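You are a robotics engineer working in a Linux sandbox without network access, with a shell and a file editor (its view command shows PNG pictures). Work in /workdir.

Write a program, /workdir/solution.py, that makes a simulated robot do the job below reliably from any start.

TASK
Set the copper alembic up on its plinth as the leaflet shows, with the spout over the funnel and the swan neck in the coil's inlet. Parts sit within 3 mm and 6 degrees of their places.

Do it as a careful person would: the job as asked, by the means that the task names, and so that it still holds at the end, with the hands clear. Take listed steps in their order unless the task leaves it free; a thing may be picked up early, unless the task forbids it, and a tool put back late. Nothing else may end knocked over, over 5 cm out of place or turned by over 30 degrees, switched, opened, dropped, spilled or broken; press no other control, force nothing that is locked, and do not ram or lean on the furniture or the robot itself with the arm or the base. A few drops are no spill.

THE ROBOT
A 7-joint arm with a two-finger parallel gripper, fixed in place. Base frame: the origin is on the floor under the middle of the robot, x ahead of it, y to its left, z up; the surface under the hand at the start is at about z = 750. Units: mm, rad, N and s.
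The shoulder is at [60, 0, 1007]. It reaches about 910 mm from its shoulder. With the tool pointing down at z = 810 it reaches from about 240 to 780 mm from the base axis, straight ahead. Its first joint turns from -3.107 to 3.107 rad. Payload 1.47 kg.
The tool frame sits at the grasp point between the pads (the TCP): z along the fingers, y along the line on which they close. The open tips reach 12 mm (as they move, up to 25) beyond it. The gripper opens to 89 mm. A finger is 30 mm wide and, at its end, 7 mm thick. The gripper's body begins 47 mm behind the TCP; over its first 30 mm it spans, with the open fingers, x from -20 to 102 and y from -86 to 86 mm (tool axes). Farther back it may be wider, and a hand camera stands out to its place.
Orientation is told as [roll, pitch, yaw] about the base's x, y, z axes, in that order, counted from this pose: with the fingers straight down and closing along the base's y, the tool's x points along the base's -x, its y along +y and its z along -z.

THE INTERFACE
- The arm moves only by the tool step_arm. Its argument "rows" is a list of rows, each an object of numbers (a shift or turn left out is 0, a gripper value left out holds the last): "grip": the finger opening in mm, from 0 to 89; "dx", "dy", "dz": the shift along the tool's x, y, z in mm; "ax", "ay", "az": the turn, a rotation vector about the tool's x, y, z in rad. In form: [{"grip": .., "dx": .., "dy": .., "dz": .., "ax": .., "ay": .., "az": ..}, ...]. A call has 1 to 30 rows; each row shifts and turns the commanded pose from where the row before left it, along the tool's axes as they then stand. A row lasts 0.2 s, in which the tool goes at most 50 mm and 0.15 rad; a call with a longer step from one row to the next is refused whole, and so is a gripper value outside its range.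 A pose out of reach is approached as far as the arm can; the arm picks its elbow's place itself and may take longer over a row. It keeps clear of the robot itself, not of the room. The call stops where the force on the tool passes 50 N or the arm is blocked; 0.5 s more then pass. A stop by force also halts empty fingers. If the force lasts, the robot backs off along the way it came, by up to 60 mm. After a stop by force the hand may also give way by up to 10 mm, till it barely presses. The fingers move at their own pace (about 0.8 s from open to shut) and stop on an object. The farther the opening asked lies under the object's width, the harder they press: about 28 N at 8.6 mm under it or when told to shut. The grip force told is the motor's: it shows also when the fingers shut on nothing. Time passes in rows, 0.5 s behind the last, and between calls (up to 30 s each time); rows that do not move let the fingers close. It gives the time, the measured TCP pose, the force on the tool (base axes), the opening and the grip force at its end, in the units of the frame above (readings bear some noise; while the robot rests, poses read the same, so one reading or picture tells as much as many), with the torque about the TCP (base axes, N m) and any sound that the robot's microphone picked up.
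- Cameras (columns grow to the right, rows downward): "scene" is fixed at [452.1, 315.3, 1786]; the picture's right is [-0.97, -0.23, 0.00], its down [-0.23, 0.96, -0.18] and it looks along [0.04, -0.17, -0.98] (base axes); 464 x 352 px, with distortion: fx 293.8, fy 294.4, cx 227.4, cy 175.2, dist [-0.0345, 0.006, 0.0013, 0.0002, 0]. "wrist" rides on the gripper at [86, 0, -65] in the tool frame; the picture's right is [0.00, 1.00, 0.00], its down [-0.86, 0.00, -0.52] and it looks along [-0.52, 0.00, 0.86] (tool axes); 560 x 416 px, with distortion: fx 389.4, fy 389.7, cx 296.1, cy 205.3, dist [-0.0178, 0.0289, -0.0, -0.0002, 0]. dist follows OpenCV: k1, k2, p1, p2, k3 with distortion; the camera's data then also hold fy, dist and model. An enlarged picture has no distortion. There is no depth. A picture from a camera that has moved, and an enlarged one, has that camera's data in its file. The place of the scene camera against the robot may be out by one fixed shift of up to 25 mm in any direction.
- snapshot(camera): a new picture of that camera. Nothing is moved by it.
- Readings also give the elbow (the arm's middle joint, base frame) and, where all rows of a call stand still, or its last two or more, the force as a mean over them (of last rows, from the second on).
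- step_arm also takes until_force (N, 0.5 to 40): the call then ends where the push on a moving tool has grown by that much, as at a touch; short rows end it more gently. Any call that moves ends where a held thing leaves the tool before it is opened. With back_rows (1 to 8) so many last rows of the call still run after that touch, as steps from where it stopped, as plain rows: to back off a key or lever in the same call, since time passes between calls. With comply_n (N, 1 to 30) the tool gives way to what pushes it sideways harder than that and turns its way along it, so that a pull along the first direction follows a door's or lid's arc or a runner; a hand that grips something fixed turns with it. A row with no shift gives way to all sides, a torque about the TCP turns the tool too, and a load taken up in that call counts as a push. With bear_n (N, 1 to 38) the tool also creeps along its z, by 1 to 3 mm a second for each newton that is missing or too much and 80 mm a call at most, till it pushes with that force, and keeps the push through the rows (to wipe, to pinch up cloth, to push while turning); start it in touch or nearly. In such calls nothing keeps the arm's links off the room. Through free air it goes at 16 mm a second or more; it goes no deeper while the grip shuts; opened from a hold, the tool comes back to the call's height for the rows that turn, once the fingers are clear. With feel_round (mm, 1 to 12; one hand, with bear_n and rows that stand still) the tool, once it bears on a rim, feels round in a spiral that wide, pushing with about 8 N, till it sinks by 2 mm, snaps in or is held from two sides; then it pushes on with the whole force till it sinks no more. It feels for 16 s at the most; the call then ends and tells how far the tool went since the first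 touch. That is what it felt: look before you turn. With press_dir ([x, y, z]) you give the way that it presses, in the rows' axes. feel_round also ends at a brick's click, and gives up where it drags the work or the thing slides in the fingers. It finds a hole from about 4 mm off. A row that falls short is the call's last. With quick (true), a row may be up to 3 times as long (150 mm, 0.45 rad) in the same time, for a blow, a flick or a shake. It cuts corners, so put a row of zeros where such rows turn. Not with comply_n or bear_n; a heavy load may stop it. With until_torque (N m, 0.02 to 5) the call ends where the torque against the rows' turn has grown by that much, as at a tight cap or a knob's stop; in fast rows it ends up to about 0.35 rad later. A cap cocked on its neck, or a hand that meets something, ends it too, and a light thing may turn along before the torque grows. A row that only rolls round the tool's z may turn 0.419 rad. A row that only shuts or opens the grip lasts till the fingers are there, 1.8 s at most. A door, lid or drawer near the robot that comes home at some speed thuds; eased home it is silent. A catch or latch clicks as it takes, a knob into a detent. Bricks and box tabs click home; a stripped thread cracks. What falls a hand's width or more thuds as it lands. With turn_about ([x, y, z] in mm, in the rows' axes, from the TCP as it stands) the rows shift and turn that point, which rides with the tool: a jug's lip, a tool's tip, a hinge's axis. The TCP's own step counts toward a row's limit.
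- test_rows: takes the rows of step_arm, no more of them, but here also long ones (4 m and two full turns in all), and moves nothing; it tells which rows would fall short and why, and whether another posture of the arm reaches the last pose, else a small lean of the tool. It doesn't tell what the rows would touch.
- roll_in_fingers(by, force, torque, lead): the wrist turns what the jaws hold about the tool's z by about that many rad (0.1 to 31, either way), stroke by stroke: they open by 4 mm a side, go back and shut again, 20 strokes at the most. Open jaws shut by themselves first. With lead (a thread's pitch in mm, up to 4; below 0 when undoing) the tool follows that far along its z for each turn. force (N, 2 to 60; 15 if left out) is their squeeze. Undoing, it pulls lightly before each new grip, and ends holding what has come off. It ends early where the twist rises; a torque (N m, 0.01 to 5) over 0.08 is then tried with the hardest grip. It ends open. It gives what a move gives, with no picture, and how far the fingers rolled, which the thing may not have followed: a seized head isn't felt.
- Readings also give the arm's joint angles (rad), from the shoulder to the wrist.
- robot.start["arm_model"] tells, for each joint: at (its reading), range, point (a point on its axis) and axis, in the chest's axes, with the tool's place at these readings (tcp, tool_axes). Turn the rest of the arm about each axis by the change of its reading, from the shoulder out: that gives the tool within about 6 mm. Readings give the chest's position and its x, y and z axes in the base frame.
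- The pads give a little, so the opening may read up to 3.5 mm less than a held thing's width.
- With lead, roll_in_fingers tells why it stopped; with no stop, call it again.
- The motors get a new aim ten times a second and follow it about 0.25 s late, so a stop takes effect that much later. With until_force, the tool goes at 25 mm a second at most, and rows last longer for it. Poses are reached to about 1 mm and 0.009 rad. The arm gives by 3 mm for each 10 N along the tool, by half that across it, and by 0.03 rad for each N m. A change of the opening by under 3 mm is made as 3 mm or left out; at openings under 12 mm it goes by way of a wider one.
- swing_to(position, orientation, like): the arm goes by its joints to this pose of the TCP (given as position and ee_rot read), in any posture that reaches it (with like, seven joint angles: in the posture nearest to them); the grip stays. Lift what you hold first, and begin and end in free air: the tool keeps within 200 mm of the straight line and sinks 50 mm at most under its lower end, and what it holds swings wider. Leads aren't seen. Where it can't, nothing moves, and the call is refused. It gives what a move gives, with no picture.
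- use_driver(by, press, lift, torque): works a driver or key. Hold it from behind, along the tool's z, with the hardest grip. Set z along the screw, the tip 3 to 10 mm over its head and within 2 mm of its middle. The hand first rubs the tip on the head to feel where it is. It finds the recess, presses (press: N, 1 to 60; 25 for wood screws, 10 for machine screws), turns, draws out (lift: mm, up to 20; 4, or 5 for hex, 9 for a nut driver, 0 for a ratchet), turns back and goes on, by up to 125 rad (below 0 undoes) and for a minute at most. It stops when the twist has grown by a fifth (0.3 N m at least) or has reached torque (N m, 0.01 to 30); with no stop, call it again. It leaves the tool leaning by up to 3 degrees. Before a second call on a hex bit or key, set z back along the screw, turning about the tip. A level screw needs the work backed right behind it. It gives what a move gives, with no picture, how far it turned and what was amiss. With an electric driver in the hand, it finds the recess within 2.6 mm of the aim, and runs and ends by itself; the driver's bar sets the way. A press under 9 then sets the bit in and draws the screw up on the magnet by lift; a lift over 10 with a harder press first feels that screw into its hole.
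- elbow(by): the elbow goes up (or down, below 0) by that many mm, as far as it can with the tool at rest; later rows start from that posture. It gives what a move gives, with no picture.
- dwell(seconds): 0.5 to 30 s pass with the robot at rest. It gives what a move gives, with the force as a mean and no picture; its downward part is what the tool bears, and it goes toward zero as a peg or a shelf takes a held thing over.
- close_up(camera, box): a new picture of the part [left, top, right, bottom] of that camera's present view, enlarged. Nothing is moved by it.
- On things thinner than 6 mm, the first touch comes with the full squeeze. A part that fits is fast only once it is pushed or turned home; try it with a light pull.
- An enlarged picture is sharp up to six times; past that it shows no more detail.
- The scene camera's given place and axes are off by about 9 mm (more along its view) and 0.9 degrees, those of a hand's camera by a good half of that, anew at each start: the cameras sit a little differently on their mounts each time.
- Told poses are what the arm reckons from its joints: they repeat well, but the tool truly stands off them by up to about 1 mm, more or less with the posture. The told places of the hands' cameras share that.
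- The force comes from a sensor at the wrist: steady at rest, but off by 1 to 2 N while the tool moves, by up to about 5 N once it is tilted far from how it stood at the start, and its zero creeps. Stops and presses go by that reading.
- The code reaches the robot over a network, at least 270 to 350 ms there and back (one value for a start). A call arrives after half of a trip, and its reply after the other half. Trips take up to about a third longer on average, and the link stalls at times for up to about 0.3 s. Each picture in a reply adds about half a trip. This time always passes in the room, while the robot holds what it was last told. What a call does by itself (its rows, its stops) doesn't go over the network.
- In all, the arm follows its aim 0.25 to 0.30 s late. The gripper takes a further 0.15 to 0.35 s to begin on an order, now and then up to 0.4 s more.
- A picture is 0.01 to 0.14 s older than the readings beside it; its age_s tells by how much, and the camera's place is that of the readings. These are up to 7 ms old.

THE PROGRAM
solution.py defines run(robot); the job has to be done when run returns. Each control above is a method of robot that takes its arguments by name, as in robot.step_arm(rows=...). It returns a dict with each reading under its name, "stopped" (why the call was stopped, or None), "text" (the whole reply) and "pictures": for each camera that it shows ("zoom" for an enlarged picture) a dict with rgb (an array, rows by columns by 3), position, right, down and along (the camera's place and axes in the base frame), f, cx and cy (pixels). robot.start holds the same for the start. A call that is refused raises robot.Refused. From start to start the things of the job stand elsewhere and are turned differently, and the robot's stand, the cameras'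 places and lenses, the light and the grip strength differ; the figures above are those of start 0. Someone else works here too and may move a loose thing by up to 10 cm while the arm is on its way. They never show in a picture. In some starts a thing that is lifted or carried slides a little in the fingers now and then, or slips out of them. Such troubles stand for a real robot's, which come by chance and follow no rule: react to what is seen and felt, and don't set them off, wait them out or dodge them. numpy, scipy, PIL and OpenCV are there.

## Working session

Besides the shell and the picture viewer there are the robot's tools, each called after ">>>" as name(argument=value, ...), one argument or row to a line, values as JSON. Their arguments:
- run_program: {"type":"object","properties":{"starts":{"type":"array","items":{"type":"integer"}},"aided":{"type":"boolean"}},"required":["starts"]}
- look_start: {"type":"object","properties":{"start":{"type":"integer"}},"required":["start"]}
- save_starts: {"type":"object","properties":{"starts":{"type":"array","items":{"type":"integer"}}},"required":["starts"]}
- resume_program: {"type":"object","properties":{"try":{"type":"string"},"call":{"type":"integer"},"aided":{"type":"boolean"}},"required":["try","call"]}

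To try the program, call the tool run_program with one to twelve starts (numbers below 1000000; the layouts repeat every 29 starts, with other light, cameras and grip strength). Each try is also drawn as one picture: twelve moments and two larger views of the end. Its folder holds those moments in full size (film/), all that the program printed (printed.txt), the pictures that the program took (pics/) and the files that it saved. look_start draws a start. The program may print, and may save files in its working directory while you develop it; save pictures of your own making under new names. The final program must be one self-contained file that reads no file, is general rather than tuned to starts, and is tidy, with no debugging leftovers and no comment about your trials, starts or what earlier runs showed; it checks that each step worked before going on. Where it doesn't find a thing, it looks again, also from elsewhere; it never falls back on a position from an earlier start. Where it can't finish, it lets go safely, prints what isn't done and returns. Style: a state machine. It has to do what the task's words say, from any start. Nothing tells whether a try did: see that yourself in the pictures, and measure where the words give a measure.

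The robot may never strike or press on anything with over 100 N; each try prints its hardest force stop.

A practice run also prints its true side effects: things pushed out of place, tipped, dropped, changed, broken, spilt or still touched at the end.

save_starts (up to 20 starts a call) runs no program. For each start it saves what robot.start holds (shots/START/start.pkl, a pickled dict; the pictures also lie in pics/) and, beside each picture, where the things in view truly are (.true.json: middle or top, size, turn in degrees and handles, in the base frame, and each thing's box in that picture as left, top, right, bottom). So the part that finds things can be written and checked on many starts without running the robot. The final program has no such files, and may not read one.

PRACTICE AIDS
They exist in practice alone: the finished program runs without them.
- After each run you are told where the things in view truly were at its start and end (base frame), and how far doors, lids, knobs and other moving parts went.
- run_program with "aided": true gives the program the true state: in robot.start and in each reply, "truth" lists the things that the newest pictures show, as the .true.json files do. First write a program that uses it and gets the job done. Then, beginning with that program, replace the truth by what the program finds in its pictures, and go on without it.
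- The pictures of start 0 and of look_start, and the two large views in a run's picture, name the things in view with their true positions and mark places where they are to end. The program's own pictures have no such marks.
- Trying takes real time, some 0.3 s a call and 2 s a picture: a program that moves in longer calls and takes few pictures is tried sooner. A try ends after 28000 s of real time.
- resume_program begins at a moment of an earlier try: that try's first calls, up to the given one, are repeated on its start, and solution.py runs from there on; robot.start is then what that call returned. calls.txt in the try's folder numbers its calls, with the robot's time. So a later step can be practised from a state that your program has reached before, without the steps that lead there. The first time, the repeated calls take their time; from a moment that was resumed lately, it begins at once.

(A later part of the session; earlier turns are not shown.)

>>> run_program(
  starts=[1],
  aided=true,
)

```text
start 1: the program ran to its end; ended at 147 s after 72 calls; force stops 0; side effects: none; picture: runs/016_start1/film.png
truly, at the start (base frame, mm): spirit burner middle [651.0, 127.0, 779.0], turned 150.0 degrees; stove ring middle [400.0, 283.0, 785.0], turned -166.0 degrees; copper boiler middle [518.0, 346.0, 792.0], turned 168.0 degrees; copper column middle [636.0, 278.0, 783.0], turned -128.0 degrees; petal sieve middle [420.0, -58.0, 786.0], turned 6.0 degrees; onion helmet middle [488.0, 211.0, 789.0], turned 105.0 degrees; cooler pedestal middle [461.0, -136.0, 802.0], turned -87.0 degrees; receiver phial middle [525.0, -247.0, 785.0], turned -67.0 degrees; phial funnel middle [379.0, -336.0, 776.0], turned 61.0 degrees; cooling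 bucket middle [473.0, -388.0, 786.0], turned 3.0 degrees; cooling coil middle [322.0, -181.0, 792.0], turned 20.0 degrees; swan neck pipe middle [629.0, -248.0, 801.0], turned -90.0 degrees; dial thermometer middle [677.0, -320.0, 772.0], turned 77.0 degrees; alembic kit board middle [506.0, 0.0, 783.0], turned -90.0 degrees; walnut plinth middle [554.0, 0.0, 769.0], turned -90.0 degrees
truly, at the end (base frame, mm): spirit burner middle [552.0, 90.0, 793.0], turned 150.0 degrees; stove ring middle [399.0, 202.0, 785.0], turned -166.0 degrees; copper boiler middle [518.0, 346.0, 792.0], turned 168.0 degrees; copper column middle [636.0, 278.0, 783.0], turned -128.0 degrees; petal sieve middle [420.0, -58.0, 786.0], turned 6.0 degrees; onion helmet middle [488.0, 211.0, 789.0], turned 105.0 degrees; cooler pedestal middle [461.0, -136.0, 802.0], turned -87.0 degrees; receiver phial middle [525.0, -247.0, 785.0], turned -67.0 degrees; phial funnel middle [379.0, -336.0, 776.0], turned 61.0 degrees; cooling bucket middle [473.0, -388.0, 786.0], turned 3.0 degrees; cooling coil middle [322.0, -181.0, 792.0], turned 20.0 degrees; swan neck pipe middle [629.0, -248.0, 801.0], turned -90.0 degrees; dial thermometer middle [677.0, -320.0, 772.0], turned 77.0 degrees; alembic kit board middle [506.0, 0.0, 783.0], turned -90.0 degrees; walnut plinth middle [554.0, 0.0, 769.0], turned -90.0 degrees
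grasp: things have changed round the stove ring
^^^^^^^^^^^^^^^^^^
  File "solution.py", line 1117, in blot
    mask = np.zeros(size[::-1], np.uint8)
ValueError: negative dimensions are not allowed
```

```bash
cd /workdir && cut -c1-220 runs/016_start1/log.txt | head -70
```

```text
   0.0 #0 FIND_PLINTH 
   5.9 #3 SURVEY 
  47.2 #30    swing 2.3s move 0.21 dq[-0.23 -0.    0.23  0.01 -0.02 -0.    0.01] e[-0.68  0.22 -0.52] None
  47.2 #31    fit0 leaflet         leaflet     v[7, 8, 9, 10, 11, 12, 13, 14] sup 0.76 n 1669 d[2.14 2.95 0.01] r[0.04 0.01 0.25]
  47.2 #31    found [7, 8, 9, 10, 11, 12, 13, 14] [('burner', 0.69, ''), ('stove ring', 0.57, ''), ('boiler', 0.75, ''), ('column', 0.69, ''), ('sieve', 0.79, ''), ('helmet', 0.68, ''), ('pedestal', 0.81, ''), ('phial', 
  47.2 #31    mount [ 3.75  4.36 -8.58] plinth [553.56  -0.19 772.99] missing [] {}
  47.2 #31 INSPECT burner
  84.3 #35    fit1 locate          burner      v[15, 16] sup 0.75 n  509 d[-0.25  0.28  0.27] r[0.04 0.45 0.  ]
  84.3 #35    fit2 check_others    column      v[16] sup 0.69 n  379 d[ 0.04  0.54 -0.51] r[-0.69 -0.91  0.  ]
  84.3 #35    plan cost 4.2 w40 lean 0>0 src[650.57 127.06 758.79] tilt 0 dst[553.56  89.81 772.96] tcp[ 0.   -0.   34.39]
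  84.3 #35    seen truth[651. 127. 779.] y150.0 t0 err[-0.44  0.14  0.29] myyaw-90 mytilt0
  84.3 #35 GRASP burner
  90.0 #38    fit3 grasp           burner      v[17] sup 0.76 n  263 d[-0.1  -0.19 -0.03] r[ 0.07  0.07 -0.  ]
  92.1 #39    feel touched=False left[-0.1   0.41  0.25] df[-0.3 -0.3  0.2] 
  94.6 #40    feel touched=False left[0.43 0.51 0.35] df[ 0.3  0.1 -0.1] 
  96.7 #41    grip 0 gap 38.4 force 26.4 f[-0.2 -0.2  0. ] dz -0.2 q[ 0.2   0.65  0.01  1.64 -0.01  0.85 -0.04]
  98.8 #43    fit4 look_at_load    burner      v[18] sup 0.77 n  192 d[ 0.07 -0.01 -0.07] r[-0.04  0.07 -0.  ]
  98.8 #43 CARRY burner
 101.2 #44 INSERT burner
 101.2 #45    fit5 look_at_load    burner      v[19] sup 0.71 n  193 d[ 0.02 -0.01  0.03] r[0.07 0.03 0.  ]
 101.2 #45    fit6 group 1 v[19] sup 0.67 n  990 d[-0.78 -0.03 -0.35] r0.10 sd[0.09 0.07 0.18]
 104.1 #47    fit7 look_at_load    burner      v[20] sup 0.74 n  193 d[ 0.02  0.03 -0.01] r[-0.01  0.03 -0.  ]
 104.1 #47    fit8 group 1 v[19, 20] sup 0.68 n 1768 d[-0.04 -0.05 -0.07] r0.02 sd[0.07 0.05 0.15]
 112.7 #52    feel touched=True left[-0.5   0.36  3.68] df[ 0.  -0.4  0.7] 
 112.7 #53    fit9 look_at_load    burner      v[21] sup 0.73 n  172 d[ 0.02  0.   -0.02] r[-0.01 -0.02 -0.  ]
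 112.7 #53 RELEASE burner
 114.7 #54    grip 52.0 gap 51.7 force 0.0 f[-0.4  0.  -0.2] dz 0.0 q[ 0.18  0.33  0.01  2.11 -0.02  0.7  -0.06]
 117.2 #55 CHECK burner
 117.2 #56    fit10 group 1 v[22] sup 0.59 n 1462 d[0.28 0.02 0.12] r0.01 sd[0.08 0.06 0.15]
 117.2 #56    fit11 check           burner      v[22] sup 0.68 n  263 d[-0.85 -0.06  0.21] r[ 0.07 -0.03  0.  ]
 117.2 #56    placed off[ 0.03 -0.84  0.2 ] misfit[0.89 0.2  0.42] truth[552.  90. 793.] y150.0 t0 err[ 0.15 -0.07  0.36] myyaw-90 mytilt0
 117.2 #56 INSPECT stove ring
 120.2 #57    swing 3.0s move 0.40 dq[-0.17  0.    0.17 -0.    0.    0.   -0.  ] e[ 0.51 -0.58  0.18] None
 128.6 #62    fit12 locate          stove ring  v[23, 24] sup 0.66 n 2147 d[-0.12  0.04  0.1 ] r[  0.18   0.18 -18.48]
 128.6 #62    fit13 locate          stove ring  v[23, 24] sup 0.66 n 2166 d[ 0.    0.   -0.01] r[ 0.02 -0.02  0.01]
 128.6 #62    fit14 check_others    boiler      v[23, 24] sup 0.84 n  583 d[ 0.26 -0.22  0.55] r[ 0.02 -0.46 -0.  ]
 128.6 #62    fit15 check_others    helmet      v[23] sup 0.72 n  181 d[ 0.37 -0.86 -0.08] r[-0.33 -0.52 -0.  ]
 128.6 #62    plan cost 3.4 w58 lean 10>10 src[399.83 282.86 759.32] tilt 0 dst[553.01  89.76 772.66] tcp[-1.84  1.06 58.05]
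 128.6 #62    seen truth[400. 283. 785.] y-166.0 t0 err[-0.11 -0.15  0.17] myyaw-106 mytilt0
 128.6 #62 GRASP stove ring
 134.2 #65    MOVED stove ring [400. 283. 785.] y-166.0 t0 -> [399. 202. 785.] y-166.0 t0 (last seen 129) tcp[406.8 289.7 859.5]
 134.2 #65    fit16 grasp           stove ring  v[25] sup 0.02 n 1176 d[ 0.53  0.21 -0.15] r[ 0.03 -0.01  0.01]
 134.2 #65    !! Setback('things have changed round the stove ring')
 134.2 #65    PRINT grasp: things have changed round the stove ring
 134.2 #65 RECOVER stove ring
 137.5 #66    feel touched=False left[ 0.68 -0.68 -0.62] df[-0.1  0.2  0. ] 
 138.6 #67    feel touched=False left[ 0.58 -0.68 -0.16] df[ 0.1 -0.2  0.1] 
 138.6 #67 INSPECT stove ring
 146.2 #72    fit17 locate          stove ring  v[26, 27] sup 0.02 n 2135 d[-4.94 -1.27  0.96] r[-4.57  2.72 -0.89]
 146.2 #72    fit18 locate          stove ring  v[26, 27] sup 0.03 n 2108 d[-0.16  0.03 -0.1 ] r[-0.51  0.4  -0.01]
 146.2 #72    !! ValueError('negative dimensions are not allowed')
 146.2 #72 Traceback (most recent call last):
  File "solution.py", line 2158, in run
    try: _run(_Spy(robot))
         ~~~~^^^^^^^^^^^^^
  File "solution.py", line 2035, in run
    Job(robot).run()
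    ~~~~~~~~~~~~~~^^
  File "solution.py", line 1634, in run
    state = state()
  File "solution.py", line 2139, in state
    try: r=fn(self,*a)
           ~~^^^^^^^^^
  File "solution.py", line 1886, in inspect
    for seen in self.sightings(views, [part]):
                ~~~~~~~~~~~~~~^^^^^^^^^^^^^^^
  File "solution.py", line 1704, in sightings
    survey.explain(shape, place, margin)
    ~~~~~~~~~~~~~~^^^^^^^^^^^^^^^^^^^^^^
  File "solution.py", line 1176, in explain
```

```bash
cd /workdir && wc -l src/*.py dev/*.py && ls runs | tail -5
```

```text
    90 src/a_geometry.py
   210 src/b_solids.py
   145 src/c_kit.py
   213 src/d_fitting.py
   108 src/e_robot.py
   119 src/f_space.py
   113 src/g_arm.py
    48 src/h_board.py
   252 src/i_survey.py
   148 src/j_planning.py
   137 src/k_scene.py
   430 src/l_job.py
   130 dev/ba.py
    41 dev/ba0.py
     4 dev/build.py
     7 dev/ed.py
     8 dev/env.py
   134 dev/hooks.py
    33 dev/layouts.py
    81 dev/lib0.py
    22 dev/models0.py
    23 dev/models1.py
    15 dev/mont.py
    34 dev/rect.py
    21 dev/ref.py
    14 dev/sheet.py
    30 dev/show.py
    14 dev/stitch.py
    10 dev/t1.py
    20 dev/t2.py
    32 dev/t3.py
    47 dev/t4.py
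    21 dev/t_dbg.py
    27 dev/t_find.py
    27 dev/t_plan.py
    10 dev/t_sc.py
    22 dev/tools.py
    31 dev/x1.py
    32 dev/x2.py
    20 dev/zoom.py
  2923 total
014_start4
015_start1
015_start2
015_start5
016_start1
```

```bash
cd /workdir && cat src/l_job.py
```

```text
# -------------------------------------------------------------------- the job

BACK = shift(0, 0, -BACK_OFF)
MAX_ATTEMPTS = 16
SURE, PRESENT, ABSENT = 0.52, 0.4, 0.27
BOARD_SPOTS = (-300, -160), (-100, -160), (100, -160), (300, -160), (300, 80), (100, 80), (-100, 80), (-300, 80)
RIM_SPOTS = (-380, 220), (-130, 250), (420, 60), (420, -220), (150, -270), (-150, -270), (-400, -60)
PROBES = [0 * X, *(1.4 * heading(angle) for angle in np.arange(6) * np.pi / 3),
          *(2.7 * heading(angle) for angle in np.arange(10) * np.pi / 5)]


def raised(p, height):
    return shift(0, 0, height) @ p


class Job:
    """The state machine: each state is a method that returns the next state."""

    def __init__(self, robot):
        self.robot, self.arm, self.scene, self.mat = robot, Arm(robot), None, None
        self.part = self.transfer = self.grasped = None
        self.awkward, self.early, self.lost, self.doubtful = {}, False, {}, set()
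        self.attempts, self.clearness = Counter(), 0.0

    def run(self):
        state = self.find_plinth
        while state:
            try:
                state = state()
            except (Setback, self.robot.Refused) as trouble:
                print(f"{state.__name__}: {trouble}")
                state = self.after_setback(state)

    def after_setback(self, state):
        if state == self.give_up:
            return self.report
        if self.attempt("setbacks", 3 * MAX_ATTEMPTS):
            return self.recover if self.mat is not None else self.find_plinth
        return self.give_up

    def attempt(self, what, limit):
        """Count an attempt; tell whether it is within its limit."""
        self.attempts[what] += 1
        return self.attempts[what] <= limit

    # Moving

    def travel(self, tool, load=None):
        arm = self.arm
        gap = self.transfer.width if load else arm.opening
        legs = self.scene.space(self.part if load else None).route(arm.aim, tool, gap, load)
        if not legs:
            raise NoWay("no free way")
        if load:
            return arm.follow(legs)
        for leg in legs:
            try:
                arm.swing(leg[-1])
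            except self.robot.Refused:
                arm.follow([leg])

    def withdraw(self):
        """Draw the empty hand back from whatever it is at, and up over the loose parts."""
        arm, space = self.arm, self.scene.space()
        for tool in (arm.aim @ BACK, raised(arm.aim @ BACK, max(0, TABLE_HEIGHT + 110 - arm.aim[2, 3]))):
            if space.room(tool, arm.opening) > min(8, space.room(arm.aim, arm.opening)):
                arm.feel(tool, 10, 5)

    # Looking

    def visit(self, target, tools):
        """A list with a picture of a point from the first free one of some tool poses; empty if there is none."""
        space = self.scene.space()

        def free(tool):
            eye = (tool @ CAMERA)[:3, 3]
            return space.room(tool, OPEN) > TRAVEL_ROOM and space.line_room(eye, target + 100 * unit(eye - target)) > 20

        for tool in itertools.islice(filter(free, tools), 3):
            with suppress(NoWay):
                self.travel(tool)
                self.arm.grip(OPEN)
                return [self.arm.look()]
        return []

    def views_of(self, targets, distance, angles=((0.54, 0.0),)):
        return [view for target in targets for lean, roll in angles
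                for view in self.visit(target, vantages(target, distance, lean, roll))]

    def board_views(self, spots):
        return self.views_of([apply(self.scene.board, (*spot, MAT_Z)) for spot in spots], 430)

    def sightings(self, views, parts):
        """Look for some parts among all that is known of the others."""
        scene, survey = self.scene, Survey(views, self.scene.board, self.mat)
        others = [(PARTS[name].shape, place) for name, place in scene.places.items()
                  if all(part.name != name for part in parts)]
        for (shape, place), margin in zip(scene.things()[:3] + others, itertools.chain((8, 2, 0), itertools.repeat(2))):
            survey.explain(shape, place, margin)
        return survey.find(parts)

    def note(self, sightings):
        for seen in sightings:
            self.scene.places[seen.part.name] = seen.place
            self.lost.pop(seen.part.name, None)
            if seen.doubtful:
                self.doubtful.add(seen.part.name)

    def lose(self, part):
        self.lost[part.name] = self.scene.places.pop(part.name)[:3, 3]
        print(f"The {part.name} is not where it was.")

    def refit(self, views, part, guess, leeway, blurs):
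        return fit_pose(views, part.shape, guess, leeway, blurs, others=self.scene.things(part)[1:])

    def locate(self, views, part, guess):
        """A part's exact pose from close pictures, and how well they support it."""
        place, fit = self.refit(views, part, guess, (3, 3, 2, 0.08, 0.08, 0.1), (3, 1.8, 1, 0.6))
        if part.mark:
            place, fit = self.refit(views, part, fit_spin(views, part, place), (1, 1, 1, 0.03, 0.03, 0.01), (1.5, 0.6))
            place = fit_spin(views, part, place)
        return place, fit.support

    def faced(self, views, part, place):
        """The thermometer's pose with its face on the side that has the ticks."""
        centre = apply(place, DIAL[:3, 3])

        def squareness(camera):
            return abs(facing(place @ DIAL, camera[:3, 3]))

        if max(squareness(view.pose) for view in views) < 0.6:
            tools = np.concatenate([vantages(centre, 190, lean, roll) for lean in (0.2, 1.0) for roll in (-2.4, -1.2, 0, 1.2, 2.4)])
            views = views + self.visit(centre, sorted(tools, key=lambda tool: -min(0.7, squareness(tool @ CAMERA))))
        view = max(views, key=lambda view: squareness(view.pose))
        fits = [self.refit(views, part, turned, (1, 1, 1, 0.04, 0.04, 0.06), (1.5, 0.8, 0.5))[0] for turned in place @ spins(2)]
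        ticks = max(tick_contrast(view, fitted @ DIAL) for fitted in fits) > 0.003
        return max(fits, key=lambda fitted: facing(fitted @ DIAL, view.pose[:3, 3]) * (1 if ticks else -1))

    def check_others(self, views, part):
        """Make sure that the loose parts in the pictures are still where they were."""
        scene = self.scene
        for other in scene.to_do():
            if other is not part and other.name in scene.places:
                middle = apply(scene.places[other.name], other.shape.middle)
                showing = [view for view in views if view.covers(view.project(middle), 15)
                           and not view.screened(middle[None], scene.things(other)[3:])[0]]
                if showing:
                    fit = self.refit(showing, other, scene.places[other.name], (2, 2, 1, 0.05, 0.05, 0.05), (2, 1))[1]
                    if fit.count > 60 and fit.support < ABSENT and self.attempt(("missed", other.name), 2):
                        self.lose(other)

    def look_at_load(self, leeway):
        """Take a picture and find in it how the part sits in the fingers."""
        arm, shape = self.arm, self.part.shape
        if not self.holding():
            raise Setback(f"the {self.part.name} has left the fingers")
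        view = arm.look()
        riding = copy.copy(view)
        riding.pose = CAMERA @ arm.mount
        others = [(other, inverse(arm.aim) @ place) for other, place in self.scene.things(self.part)[1:]]

        def fitted(guess, leeway, blurs, spacing=1.5):
            return fit_pose([riding], shape, guess, leeway, blurs, spacing, others, about=np.zeros(3))

        self.grasped, fit = fitted(self.grasped, leeway, (2.5, 1.2, 0.6, 0.35))
        if fit.support < max(self.clearness - 0.08, SURE):
            slid = [fitted(nudge((x, 0, z, 0, tilt, 0)) @ self.grasped, (5, 0.7, 5, 0.03, 0.15, 0.03), (2.5, 1.2), 3.0)
                    for x, z, tilt in itertools.product((-7, 0, 7), (-7, 0, 7, 14), (-0.25, 0, 0.25))]
            slid = max(slid, key=lambda found: found[1].support)[0]
            slid, better = fitted(slid, (1.5, 0.7, 1.5, 0.02, 0.04, 0.02), (1.2, 0.6, 0.35))
            if better.support > fit.support + 0.05:
                self.grasped, fit = slid, better
        self.clearness = fit.support
        if fit.support < ABSENT:
            raise Setback(f"the {self.part.name} cannot be made out in the fingers")
        view.screens.append((shape, inverse(riding.pose) @ self.grasped))
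        return view

    def holding(self):
        return self.grasped is not None and self.arm.gap > max(3, self.transfer.width - 12)

    def has_slid(self):
        slide = self.grasped @ self.transfer.hold
        return np.linalg.norm(slide[:3, 3]) > 4 or np.linalg.norm(turn_between(np.eye(4), slide)) > 0.07

    def apparent_target(self, views):
        """The transfer's target, moved to where the pictures show what is to bear the part."""
        scene, part, target = self.scene, self.part, self.transfer.target
        if not self.transfer.goal.sink:
            return target
        if not scene.near_seat(part, target):
            return fit_group(views, [(HOLDERS, scene.board)], target[:3, 3], scene.things(part)[3:])[0] @ target
        scene.register(views, part)
        for bearer in map(PARTS.get, part.bearers):
            scene.places[bearer.name], _ = self.refit(views, bearer, scene.places[bearer.name],
                                                      (0.4, 0.4, 0.15, 0.003, 0.003, 0.003), (0.8, 0.4))
        return scene.borne(part) @ nearest_alike(part, scene.seat(part), target)

    # States

    def find_plinth(self):
        arm = self.arm
        if not self.attempt("plinth", 3):
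            return self.give_up
        arm.glide(raised(arm.aim, 1220 - arm.aim[2, 3]), stride=45)
        for spot in ((560, 80), (520, -220), (420, 380), (380, 0)):
            arm.swing(vantages(np.array([*spot, TABLE_HEIGHT]), 600, 0.54, 0)[0])
            plinth = spot_plinth(arm.look())
            if plinth is not None:
                plinth = pose(plinth[:3, 3]) @ turn(np.arctan2(plinth[1, 0], plinth[0, 0]) * Z)
                self.scene = Scene(plinth, plinth)
                return self.survey
        raise Setback("the plinth is not to be seen")

    def survey(self):
        scene, arm = self.scene, self.arm
        close = self.views_of([scene.plinth[:3, 3]], 270,
                              ((0.3, -2.2), (0.6, -1.2), (1.2, 0), (0, 0), (0.6, 1.2), (0.3, 2.2)))
        wide = self.board_views(BOARD_SPOTS)
        mount, board, plinth, fit = calibrate(close + wide, scene.plinth)
        if fit.support < PRESENT:
            raise Setback("the board does not look as it should")
        arm.mount, scene.board, scene.plinth = mount, board, plinth
        for view in wide:
            view.pose = view.told @ mount
        self.mat = mat_tint(wide, board)
        scene.leaflet = Survey(wide, board, self.mat).leaflet()
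        self.lost = dict.fromkeys(PARTS)
        self.note(self.sightings(wide, scene.to_do()))
        for part in scene.to_do():
            if part.name in scene.places:
                transfer = scene.when_due(part).plan(part)
                if transfer is None or transfer.cost > EASY_COST:
                    self.awkward[part.name] = transfer.cost if transfer else np.inf
        return self.choose

    def search(self):
        """Look for the lost parts: round their last places, then over the board, then beyond its rim."""
        scene = self.scene
        for name, last in list(self.lost.items()):
            if last is not None:
                spots = [(last[0] + x, last[1] + y, TABLE_HEIGHT) for x, y in ((-60, -60), (60, -60), (60, 60), (-60, 60))]
                self.note(self.sightings(self.views_of(np.array(spots), 340), [PARTS[name]]))
        views = []
        for spots in (BOARD_SPOTS, RIM_SPOTS):
            if self.lost:
                views += self.board_views(spots)
                self.note(self.sightings(views, scene.to_do()))
        self.lost.clear()
        return self.choose

    def choose(self):
        to_do = self.scene.to_do()
        if not to_do:
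            return self.review
        self.part, self.early = to_do[0], False
        if not self.attempt(self.part.name, MAX_ATTEMPTS):
            return self.give_up
        if self.part.name not in self.scene.places:
            if not self.attempt(("searched", self.part.name), 5):
                return self.give_up
            self.lost.setdefault(self.part.name)
        if self.lost:
            return self.search
        for part in to_do[1:]:
            transfer = part.name in self.awkward and part.name in self.scene.places and self.scene.plan_ahead(part)
            if transfer and transfer.cost < self.awkward[part.name] - 1:
                self.part, self.early = part, True
                break
        return self.inspect

    def inspect(self):
        scene, part = self.scene, self.part
        guess = scene.places[part.name]
        views = self.views_of([apply(guess, part.shape.middle)], 200, ((0.2, -1.0), (0.2, 1.0)))
        if not views:
            raise Setback(f"there is no view of the {part.name}")
        place, support = self.locate(views, part, guess)
        if support < SURE or part.name in self.doubtful:
            self.doubtful.discard(part.name)
            for seen in self.sightings(views, [part]):
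                place, support = max((place, support), self.locate(views, part, seen.place), key=lambda found: found[1])
        if support < PRESENT:
            self.lose(part)
            return self.choose
        scene.places[part.name] = place
        self.check_others(views, part)
        if self.lost or np.linalg.norm(apply(place, part.shape.middle) - apply(guess, part.shape.middle)) > 30:
            return self.choose
        if part.name == "thermometer":
            scene.places[part.name] = self.faced(views, part, place)
        if scene.seated(part):
            return self.choose
        self.transfer = scene.plan_ahead(part) if self.early else scene.plan(part)
        if self.transfer is None:
            self.doubtful.add(part.name)
            self.awkward.pop(part.name, None)
            raise Setback(f"the {part.name} cannot be reached")
        return self.grasp

    def grasp(self):
        arm, part, transfer = self.arm, self.part, self.transfer
        arm.grip(transfer.width + SLACK)
        self.travel(transfer.source @ transfer.hold @ BACK)
        views = [arm.look()]
        place, fit = self.refit(views, part, transfer.source, (1, 1, 0.5, 0.01, 0.01, 0.015), (2, 1, 0.5))
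        self.check_others(views, part)
        if fit.support < PRESENT - 0.05 or self.lost:
            raise Setback(f"things have changed round the {part.name}")
        tool = place @ transfer.hold
        if arm.feel(tool @ shift(0, 0, -30), 7, 5) or arm.feel(tool, 7, 4):
            raise Setback(f"the hand met something at the {part.name}")
        arm.grip(0)
        if not -4.5 < arm.gap - transfer.width < 2:
            raise Setback(f"the {part.name} is not in the fingers")
        self.grasped, self.clearness = inverse(tool_of(arm.reading)) @ place, 0.65
        self.awkward.pop(part.name, None)
        arm.glide(raised(tool, transfer.lift), stride=10)
        self.look_at_load((1.0, 0.7, 1.0, 0.02, 0.03, 0.02))
        return self.carry

    def carry(self):
        if self.has_slid():
            self.reroute(elsewhere=False)
        hover = raised(self.transfer.target, self.transfer.goal.rise + LIFT)
        self.travel(hover @ inverse(self.grasped), (self.part.shape, self.grasped))
        return self.insert

    def reroute(self, elsewhere):
        transfer = self.scene.landing(self.part, self.transfer, inverse(self.grasped), elsewhere)
        if transfer is None:
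            raise Setback(f"there is nowhere to put the {self.part.name}")
        self.transfer = transfer

    def insert(self):
        """Lower the part; where it meets a rim, lift it and try a little aside."""
        arm, part, goal = self.arm, self.part, self.transfer.goal
        views = [self.look_at_load((0.7, 0.4, 0.7, 0.01, 0.02, 0.01))]
        if self.has_slid():
            return self.carry
        target = self.apparent_target(views)
        arm.glide(*(raised(target, height) @ inverse(self.grasped) for height in (goal.rise + 12, goal.sink + 8)), stride=10)
        for aside in PROBES if goal.sink else PROBES[:1]:
            views = [views[0], self.look_at_load((0.4, 0.3, 0.4, 0.005, 0.01, 0.005))]
            if self.has_slid():
                arm.glide(raised(arm.aim, goal.rise + LIFT - goal.sink - 8))
                return self.carry
            target = self.apparent_target(views)
            tool = pose(aside) @ target @ inverse(self.grasped)
            arm.glide(raised(tool, goal.sink + 3))
            arm.trim(raised(tool, goal.sink + 3))
            if arm.creep(raised(tool, -3), 3) and 2 < (arm.aim - tool)[2, 3] < goal.sink - 3:
                arm.creep(raised(tool, -2), 6)
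            self.look_at_load((0.4, 0.3, 0.4, 0.005, 0.01, 0.005))
            place = arm.aim @ self.grasped
            short, tilt = (place - target)[2, 3], angle_between(place[:3, 2], target[:3, 2])
            if short < 2.2 and tilt < 0.07 or not goal.sink and short < 8:
                self.scene.places[part.name] = pose(target[:3, 3], place[:3, :3]) if goal.sink else place
                return self.release
            arm.glide(raised(arm.aim, goal.sink + 8 - short), stride=5)
        arm.glide(raised(arm.aim, goal.rise + LIFT - goal.sink - 8))
        raise Setback(f"the {part.name} does not go home")

    def release(self):
        self.arm.grip(self.transfer.width + SLACK)
        self.grasped = None
        self.arm.glide(self.arm.aim @ BACK, stride=8)
        return self.check

    def check(self):
        """See where the part has come to rest; if that is not plain, it is inspected anew."""
        scene, part = self.scene, self.part
        views, guess = [self.arm.look()], scene.places[part.name]
        if scene.near_seat(part, guess):
            before = scene.plinth
            scene.register(views, part)
            guess = scene.plinth @ inverse(before) @ guess
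        scene.places[part.name], fit = self.refit(views, part, guess, (0.7, 0.7, 0.3, 0.005, 0.005, 0.02), (1.5, 0.8, 0.4))
        self.early = False
        return self.inspect if fit.support < PRESENT - 0.05 and scene.seated(part) else self.choose

    def recover(self):
        """Put down what is still held, or else free the hand; then take the part up afresh."""
        arm, scene = self.arm, self.scene
        if self.holding():
            self.clearness = 1.0
            self.look_at_load((1.5, 0.7, 1.5, 0.02, 0.04, 0.02))
            self.reroute(elsewhere=not self.attempt(("held", self.part.name), 1))
            return self.carry
        if self.grasped is not None:
            scene.places[self.part.name], self.grasped = arm.aim @ self.grasped, None
            self.lose(self.part)
        elif arm.opening == 0 and arm.gap > 3:
            arm.grip(min(OPEN, round(arm.gap) + SLACK))
        self.withdraw()
        return self.choose

    def review(self):
        """Look the finished still over from the front."""
        scene = self.scene
        views = self.views_of([apply(scene.plinth, (x, 0, z)) for x, z in ((-70, 170), (60, 110))], 290, ((1.5, 0),))
        for part in PARTS.values() if views else ():
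            place, fit = self.refit(views, part, scene.places[part.name], (1, 1, 0.5, 0.01, 0.01, 0.02), (2, 1, 0.6))
            if fit.count > 100 and fit.support < ABSENT and self.attempt(("missed", part.name), 2):
                self.lose(part)
            elif part.name == "thermometer":
                scene.places[part.name] = self.faced(views, part, place)
        return self.choose if scene.to_do() else self.report

    def give_up(self):
        """Let go of what is held, on something that bears it, and draw back."""
        arm = self.arm
        if self.holding():
            with suppress(Setback, self.robot.Refused):
                self.reroute(elsewhere=True)
                self.carry()
            arm.feel(raised(arm.aim, TABLE_HEIGHT - arm.aim[2, 3]), 3, 3)
        self.grasped = None
        if arm.opening == 0:
            arm.grip(min(OPEN, round(arm.gap) + SLACK))
            self.withdraw()
        return self.report

    def report(self):
        to_do = self.scene.to_do() if self.scene else PARTS.values()
        print("Not done: " + ", ".join(part.name for part in to_do) if to_do else "The alembic is set up.")


def run(robot):
    Job(robot).run()
```

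```bash
cd /workdir && cat src/i_survey.py
```

```text
# ---------------------------------------------------------- finding the parts

# Each material's colours against the mat's, as middle and spread of the
# logarithms of green, red over green and green over blue.
PALETTE = (
    (MAT, (-0.1, 0.0, 0.0), (0.3, 0.035, 0.035)),
    (TABLE, (0.1, 0.235, 0.03), (0.25, 0.03, 0.035)),
    (BEECH, (-0.05, 0.31, 0.2), (0.25, 0.045, 0.05)),
    (WALNUT, (-0.45, 0.37, 0.08), (0.15, 0.03, 0.045)),
    (COPPER, (-0.6, 0.62, 0.38), (0.4, 0.17, 0.13)),
    (COPPER, (-1.3, 1.1, 0.7), (0.5, 0.3, 0.3)),
    (BRASS, (-0.05, 0.32, 0.52), (0.35, 0.07, 0.2)),
    (IRON, (-0.95, 0.12, -0.07), (0.3, 0.05, 0.05)),
    (STEEL, (0.0, 0.135, -0.07), (0.28, 0.04, 0.035)),
    (AMBER, (-0.8, 0.42, 0.07), (0.35, 0.17, 0.08)),
    (PAPER, (0.0, 0.15, 0.03), (0.25, 0.035, 0.035)))


@dataclass
class Sighting:
    part: Part
    place: np.ndarray
    score: float
    doubtful: bool = False

    @cached_property
    def middle(self):
        return apply(self.place, self.part.shape.skin.mean(0))


def tints_of(view):
    logs = np.log(cv2.GaussianBlur(view.rgb, (0, 0), 0.8).astype(np.float32) + 6)
    return np.stack([logs[..., 1], logs[..., 0] - logs[..., 1], logs[..., 1] - logs[..., 2]], -1)


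def mat_tint(views, board):
    """The mat's colour in the pictures."""
    grid = ground_grid(board, (-360, -205), (360, 110), 6, MAT_Z)
    mat = np.vstack([sample(tints_of(view), view.project(grid))[view.covers(view.project(grid))] for view in views])
    return np.median(mat[mat[:, 1] < np.percentile(mat[:, 1], 10) + 0.05], axis=0)


def materials(view, mat):
    """How likely each pixel is to show each material."""
    tints = tints_of(view) - mat
    odds = np.zeros((10, *tints.shape[:2]), np.float32)
    for material, middle, spread in PALETTE:
        misfit = (((tints - np.float32(middle)) / np.float32(spread)) ** 2).sum(-1)
        odds[material] += (1 + misfit / 8) ** -5.5 / np.prod(spread)
    return odds / odds.sum(0)


def blot(size, pixels, radius):
    """A mask that joins dense points into their silhouette."""
    mask = np.zeros(size[::-1], np.uint8)
    columns, rows = np.round(pixels[((pixels >= 0) & (pixels < np.subtract(size, 1))).all(1)]).astype(int).T
    mask[rows, columns] = 1
    return cv2.morphologyEx(mask, cv2.MORPH_CLOSE, disc(radius))


def cut(image, corner, size):
    """A window of an image, which may reach beyond it."""
    return cv2.warpAffine(image, np.float32([[1, 0, -corner[0]], [0, 1, -corner[1]]]), tuple(map(int, size)),
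                          flags=cv2.INTER_NEAREST)


def disc(radius):
    return cv2.getStructuringElement(cv2.MORPH_ELLIPSE, (2 * round(radius) + 1,) * 2)


def resting_tilts(part):
    """The tilts about its x axis at which a part is looked for."""
    return np.radians([0, 90, -90] if part.flat else [0, 68, 90, 112, 180] + [-68, -90, -112] * (part.folds == 1))


def settled(board, shape, place):
    """The pose, raised or lowered till the shape touches the table, the board or the plinth."""
    points = apply(inverse(board) @ place, shape.skin)
    ground = np.where(BOARD.distance(points * (1, 1, 0) + (TABLE_Z + 4) * Z) < 0, MAT_Z, TABLE_Z)
    ground[(np.abs(points[:, :2]) < PLINTH.solids[0].half[:2]).all(1)] = 0
    return pose((ground - points[:, 2]).max() * Z) @ place


class Survey:
    """Pictures of the board, and the search for things in them."""

    CELL, LOW, HIGH = 2.5, (-500, -300), (480, 380)

    def __init__(self, views, board, mat):
        self.views, self.board = views, board
        self.materials = [materials(view, mat) for view in views]
        self.seen = []
        for view, odds in zip(views, self.materials):
            pixels = np.stack(np.meshgrid(*(np.arange(0, n, 4) + 2 for n in view.size)), -1)
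            fingers = view.screened(view.pose[:3, 3] + 300 * view.rays(pixels).reshape(-1, 3))
            fingers = cv2.dilate(fingers.reshape(pixels.shape[:2]).astype(np.uint8), disc(1))
            grey = (sample(cv2.blur(odds[[STEEL, PAPER, IRON]].sum(0), (5, 5)), pixels) > 0.4).astype(np.uint8)
            floor = cv2.morphologyEx(grey, cv2.MORPH_OPEN, disc(12 * view.f / (view.pose[2, 3] - TABLE_HEIGHT)))
            self.seen.append(1 - cv2.resize((fingers | floor).astype(np.float32), tuple(view.size)))
        self.explain(BENCH, board)

    @staticmethod
    def silhouette(view, shape, place):
        """A shape's mask in a picture: its corner, the mask and the pixels per mm."""
        scale = view.f / np.linalg.norm(apply(place, shape.middle) - view.pose[:3, 3])
        pixels = view.project(apply(place, shape.skin))
        low = np.floor(np.maximum(pixels.min(0), -view.size) - 10 * scale).astype(int)
        high = np.clip(pixels.max(0) + 10 * scale, low + 2, 2 * view.size).astype(int)
        return low, blot(high - low, pixels - low, shape.grain * scale), scale

    def explain(self, shape, place, margin=2.0):
        """Take a thing as known, so that it is not mistaken for another."""
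        for view, seen in zip(self.views, self.seen):
            corner, mask, scale = self.silhouette(view, shape, place)
            seen *= 1 - cut(cv2.dilate(mask, disc(margin * scale)), -corner, view.size)

    def chart(self, colours, z, masked=True):
        """A level map of how likely the given materials are, over all pictures."""
        grid, total, weight = ground_grid(self.board, self.LOW, self.HIGH, self.CELL, z), 0, 0.3
        for view, odds, seen in zip(self.views, self.materials, self.seen):
            pixels = view.project(grid)
            shown = view.covers(pixels) * (sample(seen, pixels) if masked else 1)
            total, weight = total + shown * sample(odds[colours].sum(0), pixels), weight + shown
        return (total / weight).astype(np.float32), grid

    def stamp(self, points):
        """A filter that answers to the points' outline seen from above."""
        half = int(np.abs(points[:, :2]).max() / self.CELL) + 8
        inside = blot((2 * half + 1,) * 2, points[:, :2] / self.CELL + half, 2)
        around = cv2.dilate(inside, disc(6)) - cv2.dilate(inside, disc(1))
        return (inside / inside.sum() - around / around.sum()).astype(np.float32)

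    def guesses(self, part, tilt, count):
        """Likely poses of a part that rests at a tilt."""
        headings = [0.0] if part.folds > 1 and not np.sin(tilt).round(2) else np.arange(24) * np.pi / 12
        turns = [turn(angle * Z) @ turn(tilt * X) @ pose(-part.shape.skin.mean(0)) for angle in headings]
        chart, grid = self.chart(part.colours, MAT_Z - apply(turns[0], part.shape.skin)[:, 2].min())
        scores = np.array([cv2.filter2D(chart, -1, self.stamp(apply(turned, part.shape.skin)),
                                        borderType=cv2.BORDER_CONSTANT) for turned in turns])
        best = scores.max(0)
        for _ in range(count):
            row, column = np.unravel_index(best.argmax(), best.shape)
            if best[row, column] < 0.1:
                return
            cv2.circle(best, (int(column), int(row)), round(28 / self.CELL), 0, -1)
            local, here = apply(inverse(self.board), grid[row, column]), scores[:, row, column]
            outward = local * (1, 1, 0) - np.clip(local, (-345, -190, 0), (345, 95, 0))
            leans = [np.eye(4)]
            if 8 < np.linalg.norm(outward) < 55:
                leans.append(turn(0.28 * np.cross(Z, unit(outward))))
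            crests = np.flatnonzero((here >= np.roll(here, 1)) & (here >= np.roll(here, -1)))
            crests = crests[np.argsort(-here[crests])][:3]
            for k, lean in itertools.product({*crests, (crests[0] + 12) % len(turns)}, leans):
                yield settled(self.board, part.shape, self.board @ pose(local) @ lean @ turns[k])

    def likeness(self, part, place, slides):
        """How well a part's silhouettes cover the pixels of its colours, for each of a grid of slides."""
        middle, common, either = apply(place, part.shape.middle), 0 * slides[..., 0], 1.0
        for view, odds, seen in zip(self.views, self.materials, self.seen):
            if view.covers(view.project(middle)):
                corner, mask, scale = self.silhouette(view, part.shape, place)
                pad = int(2 * slides.max() * scale) + 1
                window = corner - pad, np.add(mask.shape[::-1], 2 * pad)
                shown = cut(seen, *window)
                likely = shown * sum(cut(odds[colour], *window) for colour in part.colours)
                moves = view.project(middle + slides) - view.project(middle) + pad
                inside, around, area = (
                    sample(cv2.matchTemplate(image, stamp.astype(np.float32), cv2.TM_CCORR), moves)
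                    for image, stamp in ((likely, mask), (likely, cv2.dilate(mask, disc(7 * scale)) - mask),
                                         (shown, mask)))
                common, either = common + inside, either + area + around + 0.03 * mask.sum()
        return (common / either).ravel()

    def align(self, part, place, views=()):
        """Slide a part to where it best covers its colours, and lies on the edges of any given pictures."""
        slides = ground_grid(np.eye(4), (-12, -12), (12.1, 12.1), 1.5, 0)
        scores, slides = self.likeness(part, place, slides), slides.reshape(-1, 3)
        if views:
            scores = scores * sum(edginess(view, part.shape, place, slides) for view in views)
        return Sighting(part, pose(slides[scores.argmax()]) @ place, scores.max())

    def spin(self, part, place):
        """Turn a part about its axis till each of its solids lies on its own colour."""
        places = place @ np.array([turn(angle * Z) for angle in np.arange(72) * np.pi / 36])
        scores = np.zeros(len(places))
        for solid in part.shape.solids:
            points = np.array([apply(turned, solid.skin(6.0)) for turned in places])
            for view, odds, seen in zip(self.views, self.materials, self.seen):
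                pixels = view.project(points)
                scores += ((sample(odds[solid.colour], pixels) - 0.3) * sample(seen, pixels) * view.covers(pixels)).mean(1)
        return places[scores.argmax()]

    def judge(self, rough):
        """Fit a sighting to the pictures' edges and score it by edges and colours."""
        part, place = rough.part, rough.place
        if part.folds == 1 and not part.flat and place[2, 2] > 0.8:
            place = self.spin(part, place)
        views = [view for view in self.views
                 if view.covers(view.project(rough.middle), 10) and not view.screened(rough.middle[None])[0]]
        views = sorted(views, key=lambda view: np.linalg.norm(view.pose[:3, 3] - rough.middle))[:4]
        place = self.align(part, place, views).place
        place, fit = fit_pose(views, part.shape, place, (2.5, 2.5, 2, 0.1, 0.1, 0.15), (2.2, 1.4, 0.8), 2.5)
        odds = 1 - 0.06 * (1 - rough.place[2, 2])
        return Sighting(part, place, odds * np.sqrt(fit.support * self.likeness(part, place, np.zeros((1, 1, 3)))[0]))

    def spots(self, parts):
        """For each spot where something lies, the best sighting of each part that it may be."""
        rough = [self.align(part, guess) for part in parts for tilt in resting_tilts(part)
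                 for guess in self.guesses(part, tilt, 2 + sum(other.colours[0] in part.colours for other in parts))]
        rough.sort(key=lambda sighting: -sighting.score)
        while rough and rough[0].score > 0.27:
            near = [np.linalg.norm(sighting.middle - rough[0].middle) < 28 for sighting in rough]
            here, spot = list(itertools.compress(rough, near)), {}
            rough = [sighting for sighting, taken in zip(rough, near) if not taken]
            for part in parts:
                likely = [sighting for sighting in here
                          if sighting.part is part and sighting.score > 0.7 * here[0].score]
                upright = [sighting for sighting in likely if sighting.place[2, 2] > 0.9]
                fallen = [sighting for sighting in likely if sighting.place[2, 2] <= 0.9
                          and sighting.score > 0.9 * likely[0].score]
                if likely:
                    best, *rivals = sorted(map(self.judge, upright[:3] + fallen[:4]), key=lambda s: -s.score)
                    best.doubtful = any(rival.score > 0.9 * best.score and rival.place[:3, 2] @ best.place[:3, 2] < 0.8
                                        for rival in rivals)
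                    spot[part.name] = best
            yield spot

    def leaflet(self):
        """The leaflet's pose, from where its foot ends the table's bare wood."""
        chart, grid = self.chart([STEEL, PAPER], TABLE_Z, masked=False)
        bare = self.chart([TABLE], TABLE_Z, masked=False)[0]
        best, half = (-np.inf, None), 100
        cells = (np.stack(np.meshgrid(*[np.arange(-half, half + 1)] * 2, [0]), -1)[:, :, 0]) * self.CELL
        for angle in np.arange(-0.6, 0.61, 0.03):
            x, y, _ = np.moveaxis(apply(turn(-angle * Z), cells), -1, 0)
            inside = (np.abs(x) < 210) & (y > 0) & (y < 20)
            around = (np.abs(x) < 250) & (np.abs(y) < 20) & ~inside
            score = cv2.filter2D(chart - bare, -1, (inside / inside.sum() - around / around.sum()).astype(np.float32),
                                 borderType=cv2.BORDER_CONSTANT)
            score[apply(inverse(self.board), grid)[..., 1] < 120] = -1
            if score.max() > best[0]:
                best = score.max(), pose(grid.reshape(-1, 3)[score.argmax()], self.board[:3, :3]) @ turn(angle * Z)
        leeway = (8, 8, 0.1, 1e-3, 1e-3, 0.03)
        return fit_pose(self.views, LEAFLET, best[1], leeway, (12, 8, 5, 3, 1.5), 6.0)[0]

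    def find(self, parts):
        """Sightings of those of the parts that the pictures show, each on a spot of its own."""
        spots = list(self.spots(parts))
        scores = np.array([[spot[part.name].score if part.name in spot else 0 for spot in spots] for part in parts])
        return [spots[k][parts[row].name]
                for row, k in zip(*linear_sum_assignment(np.maximum(scores, 0.33), maximize=True))
                if scores[row, k] > 0.36]
```

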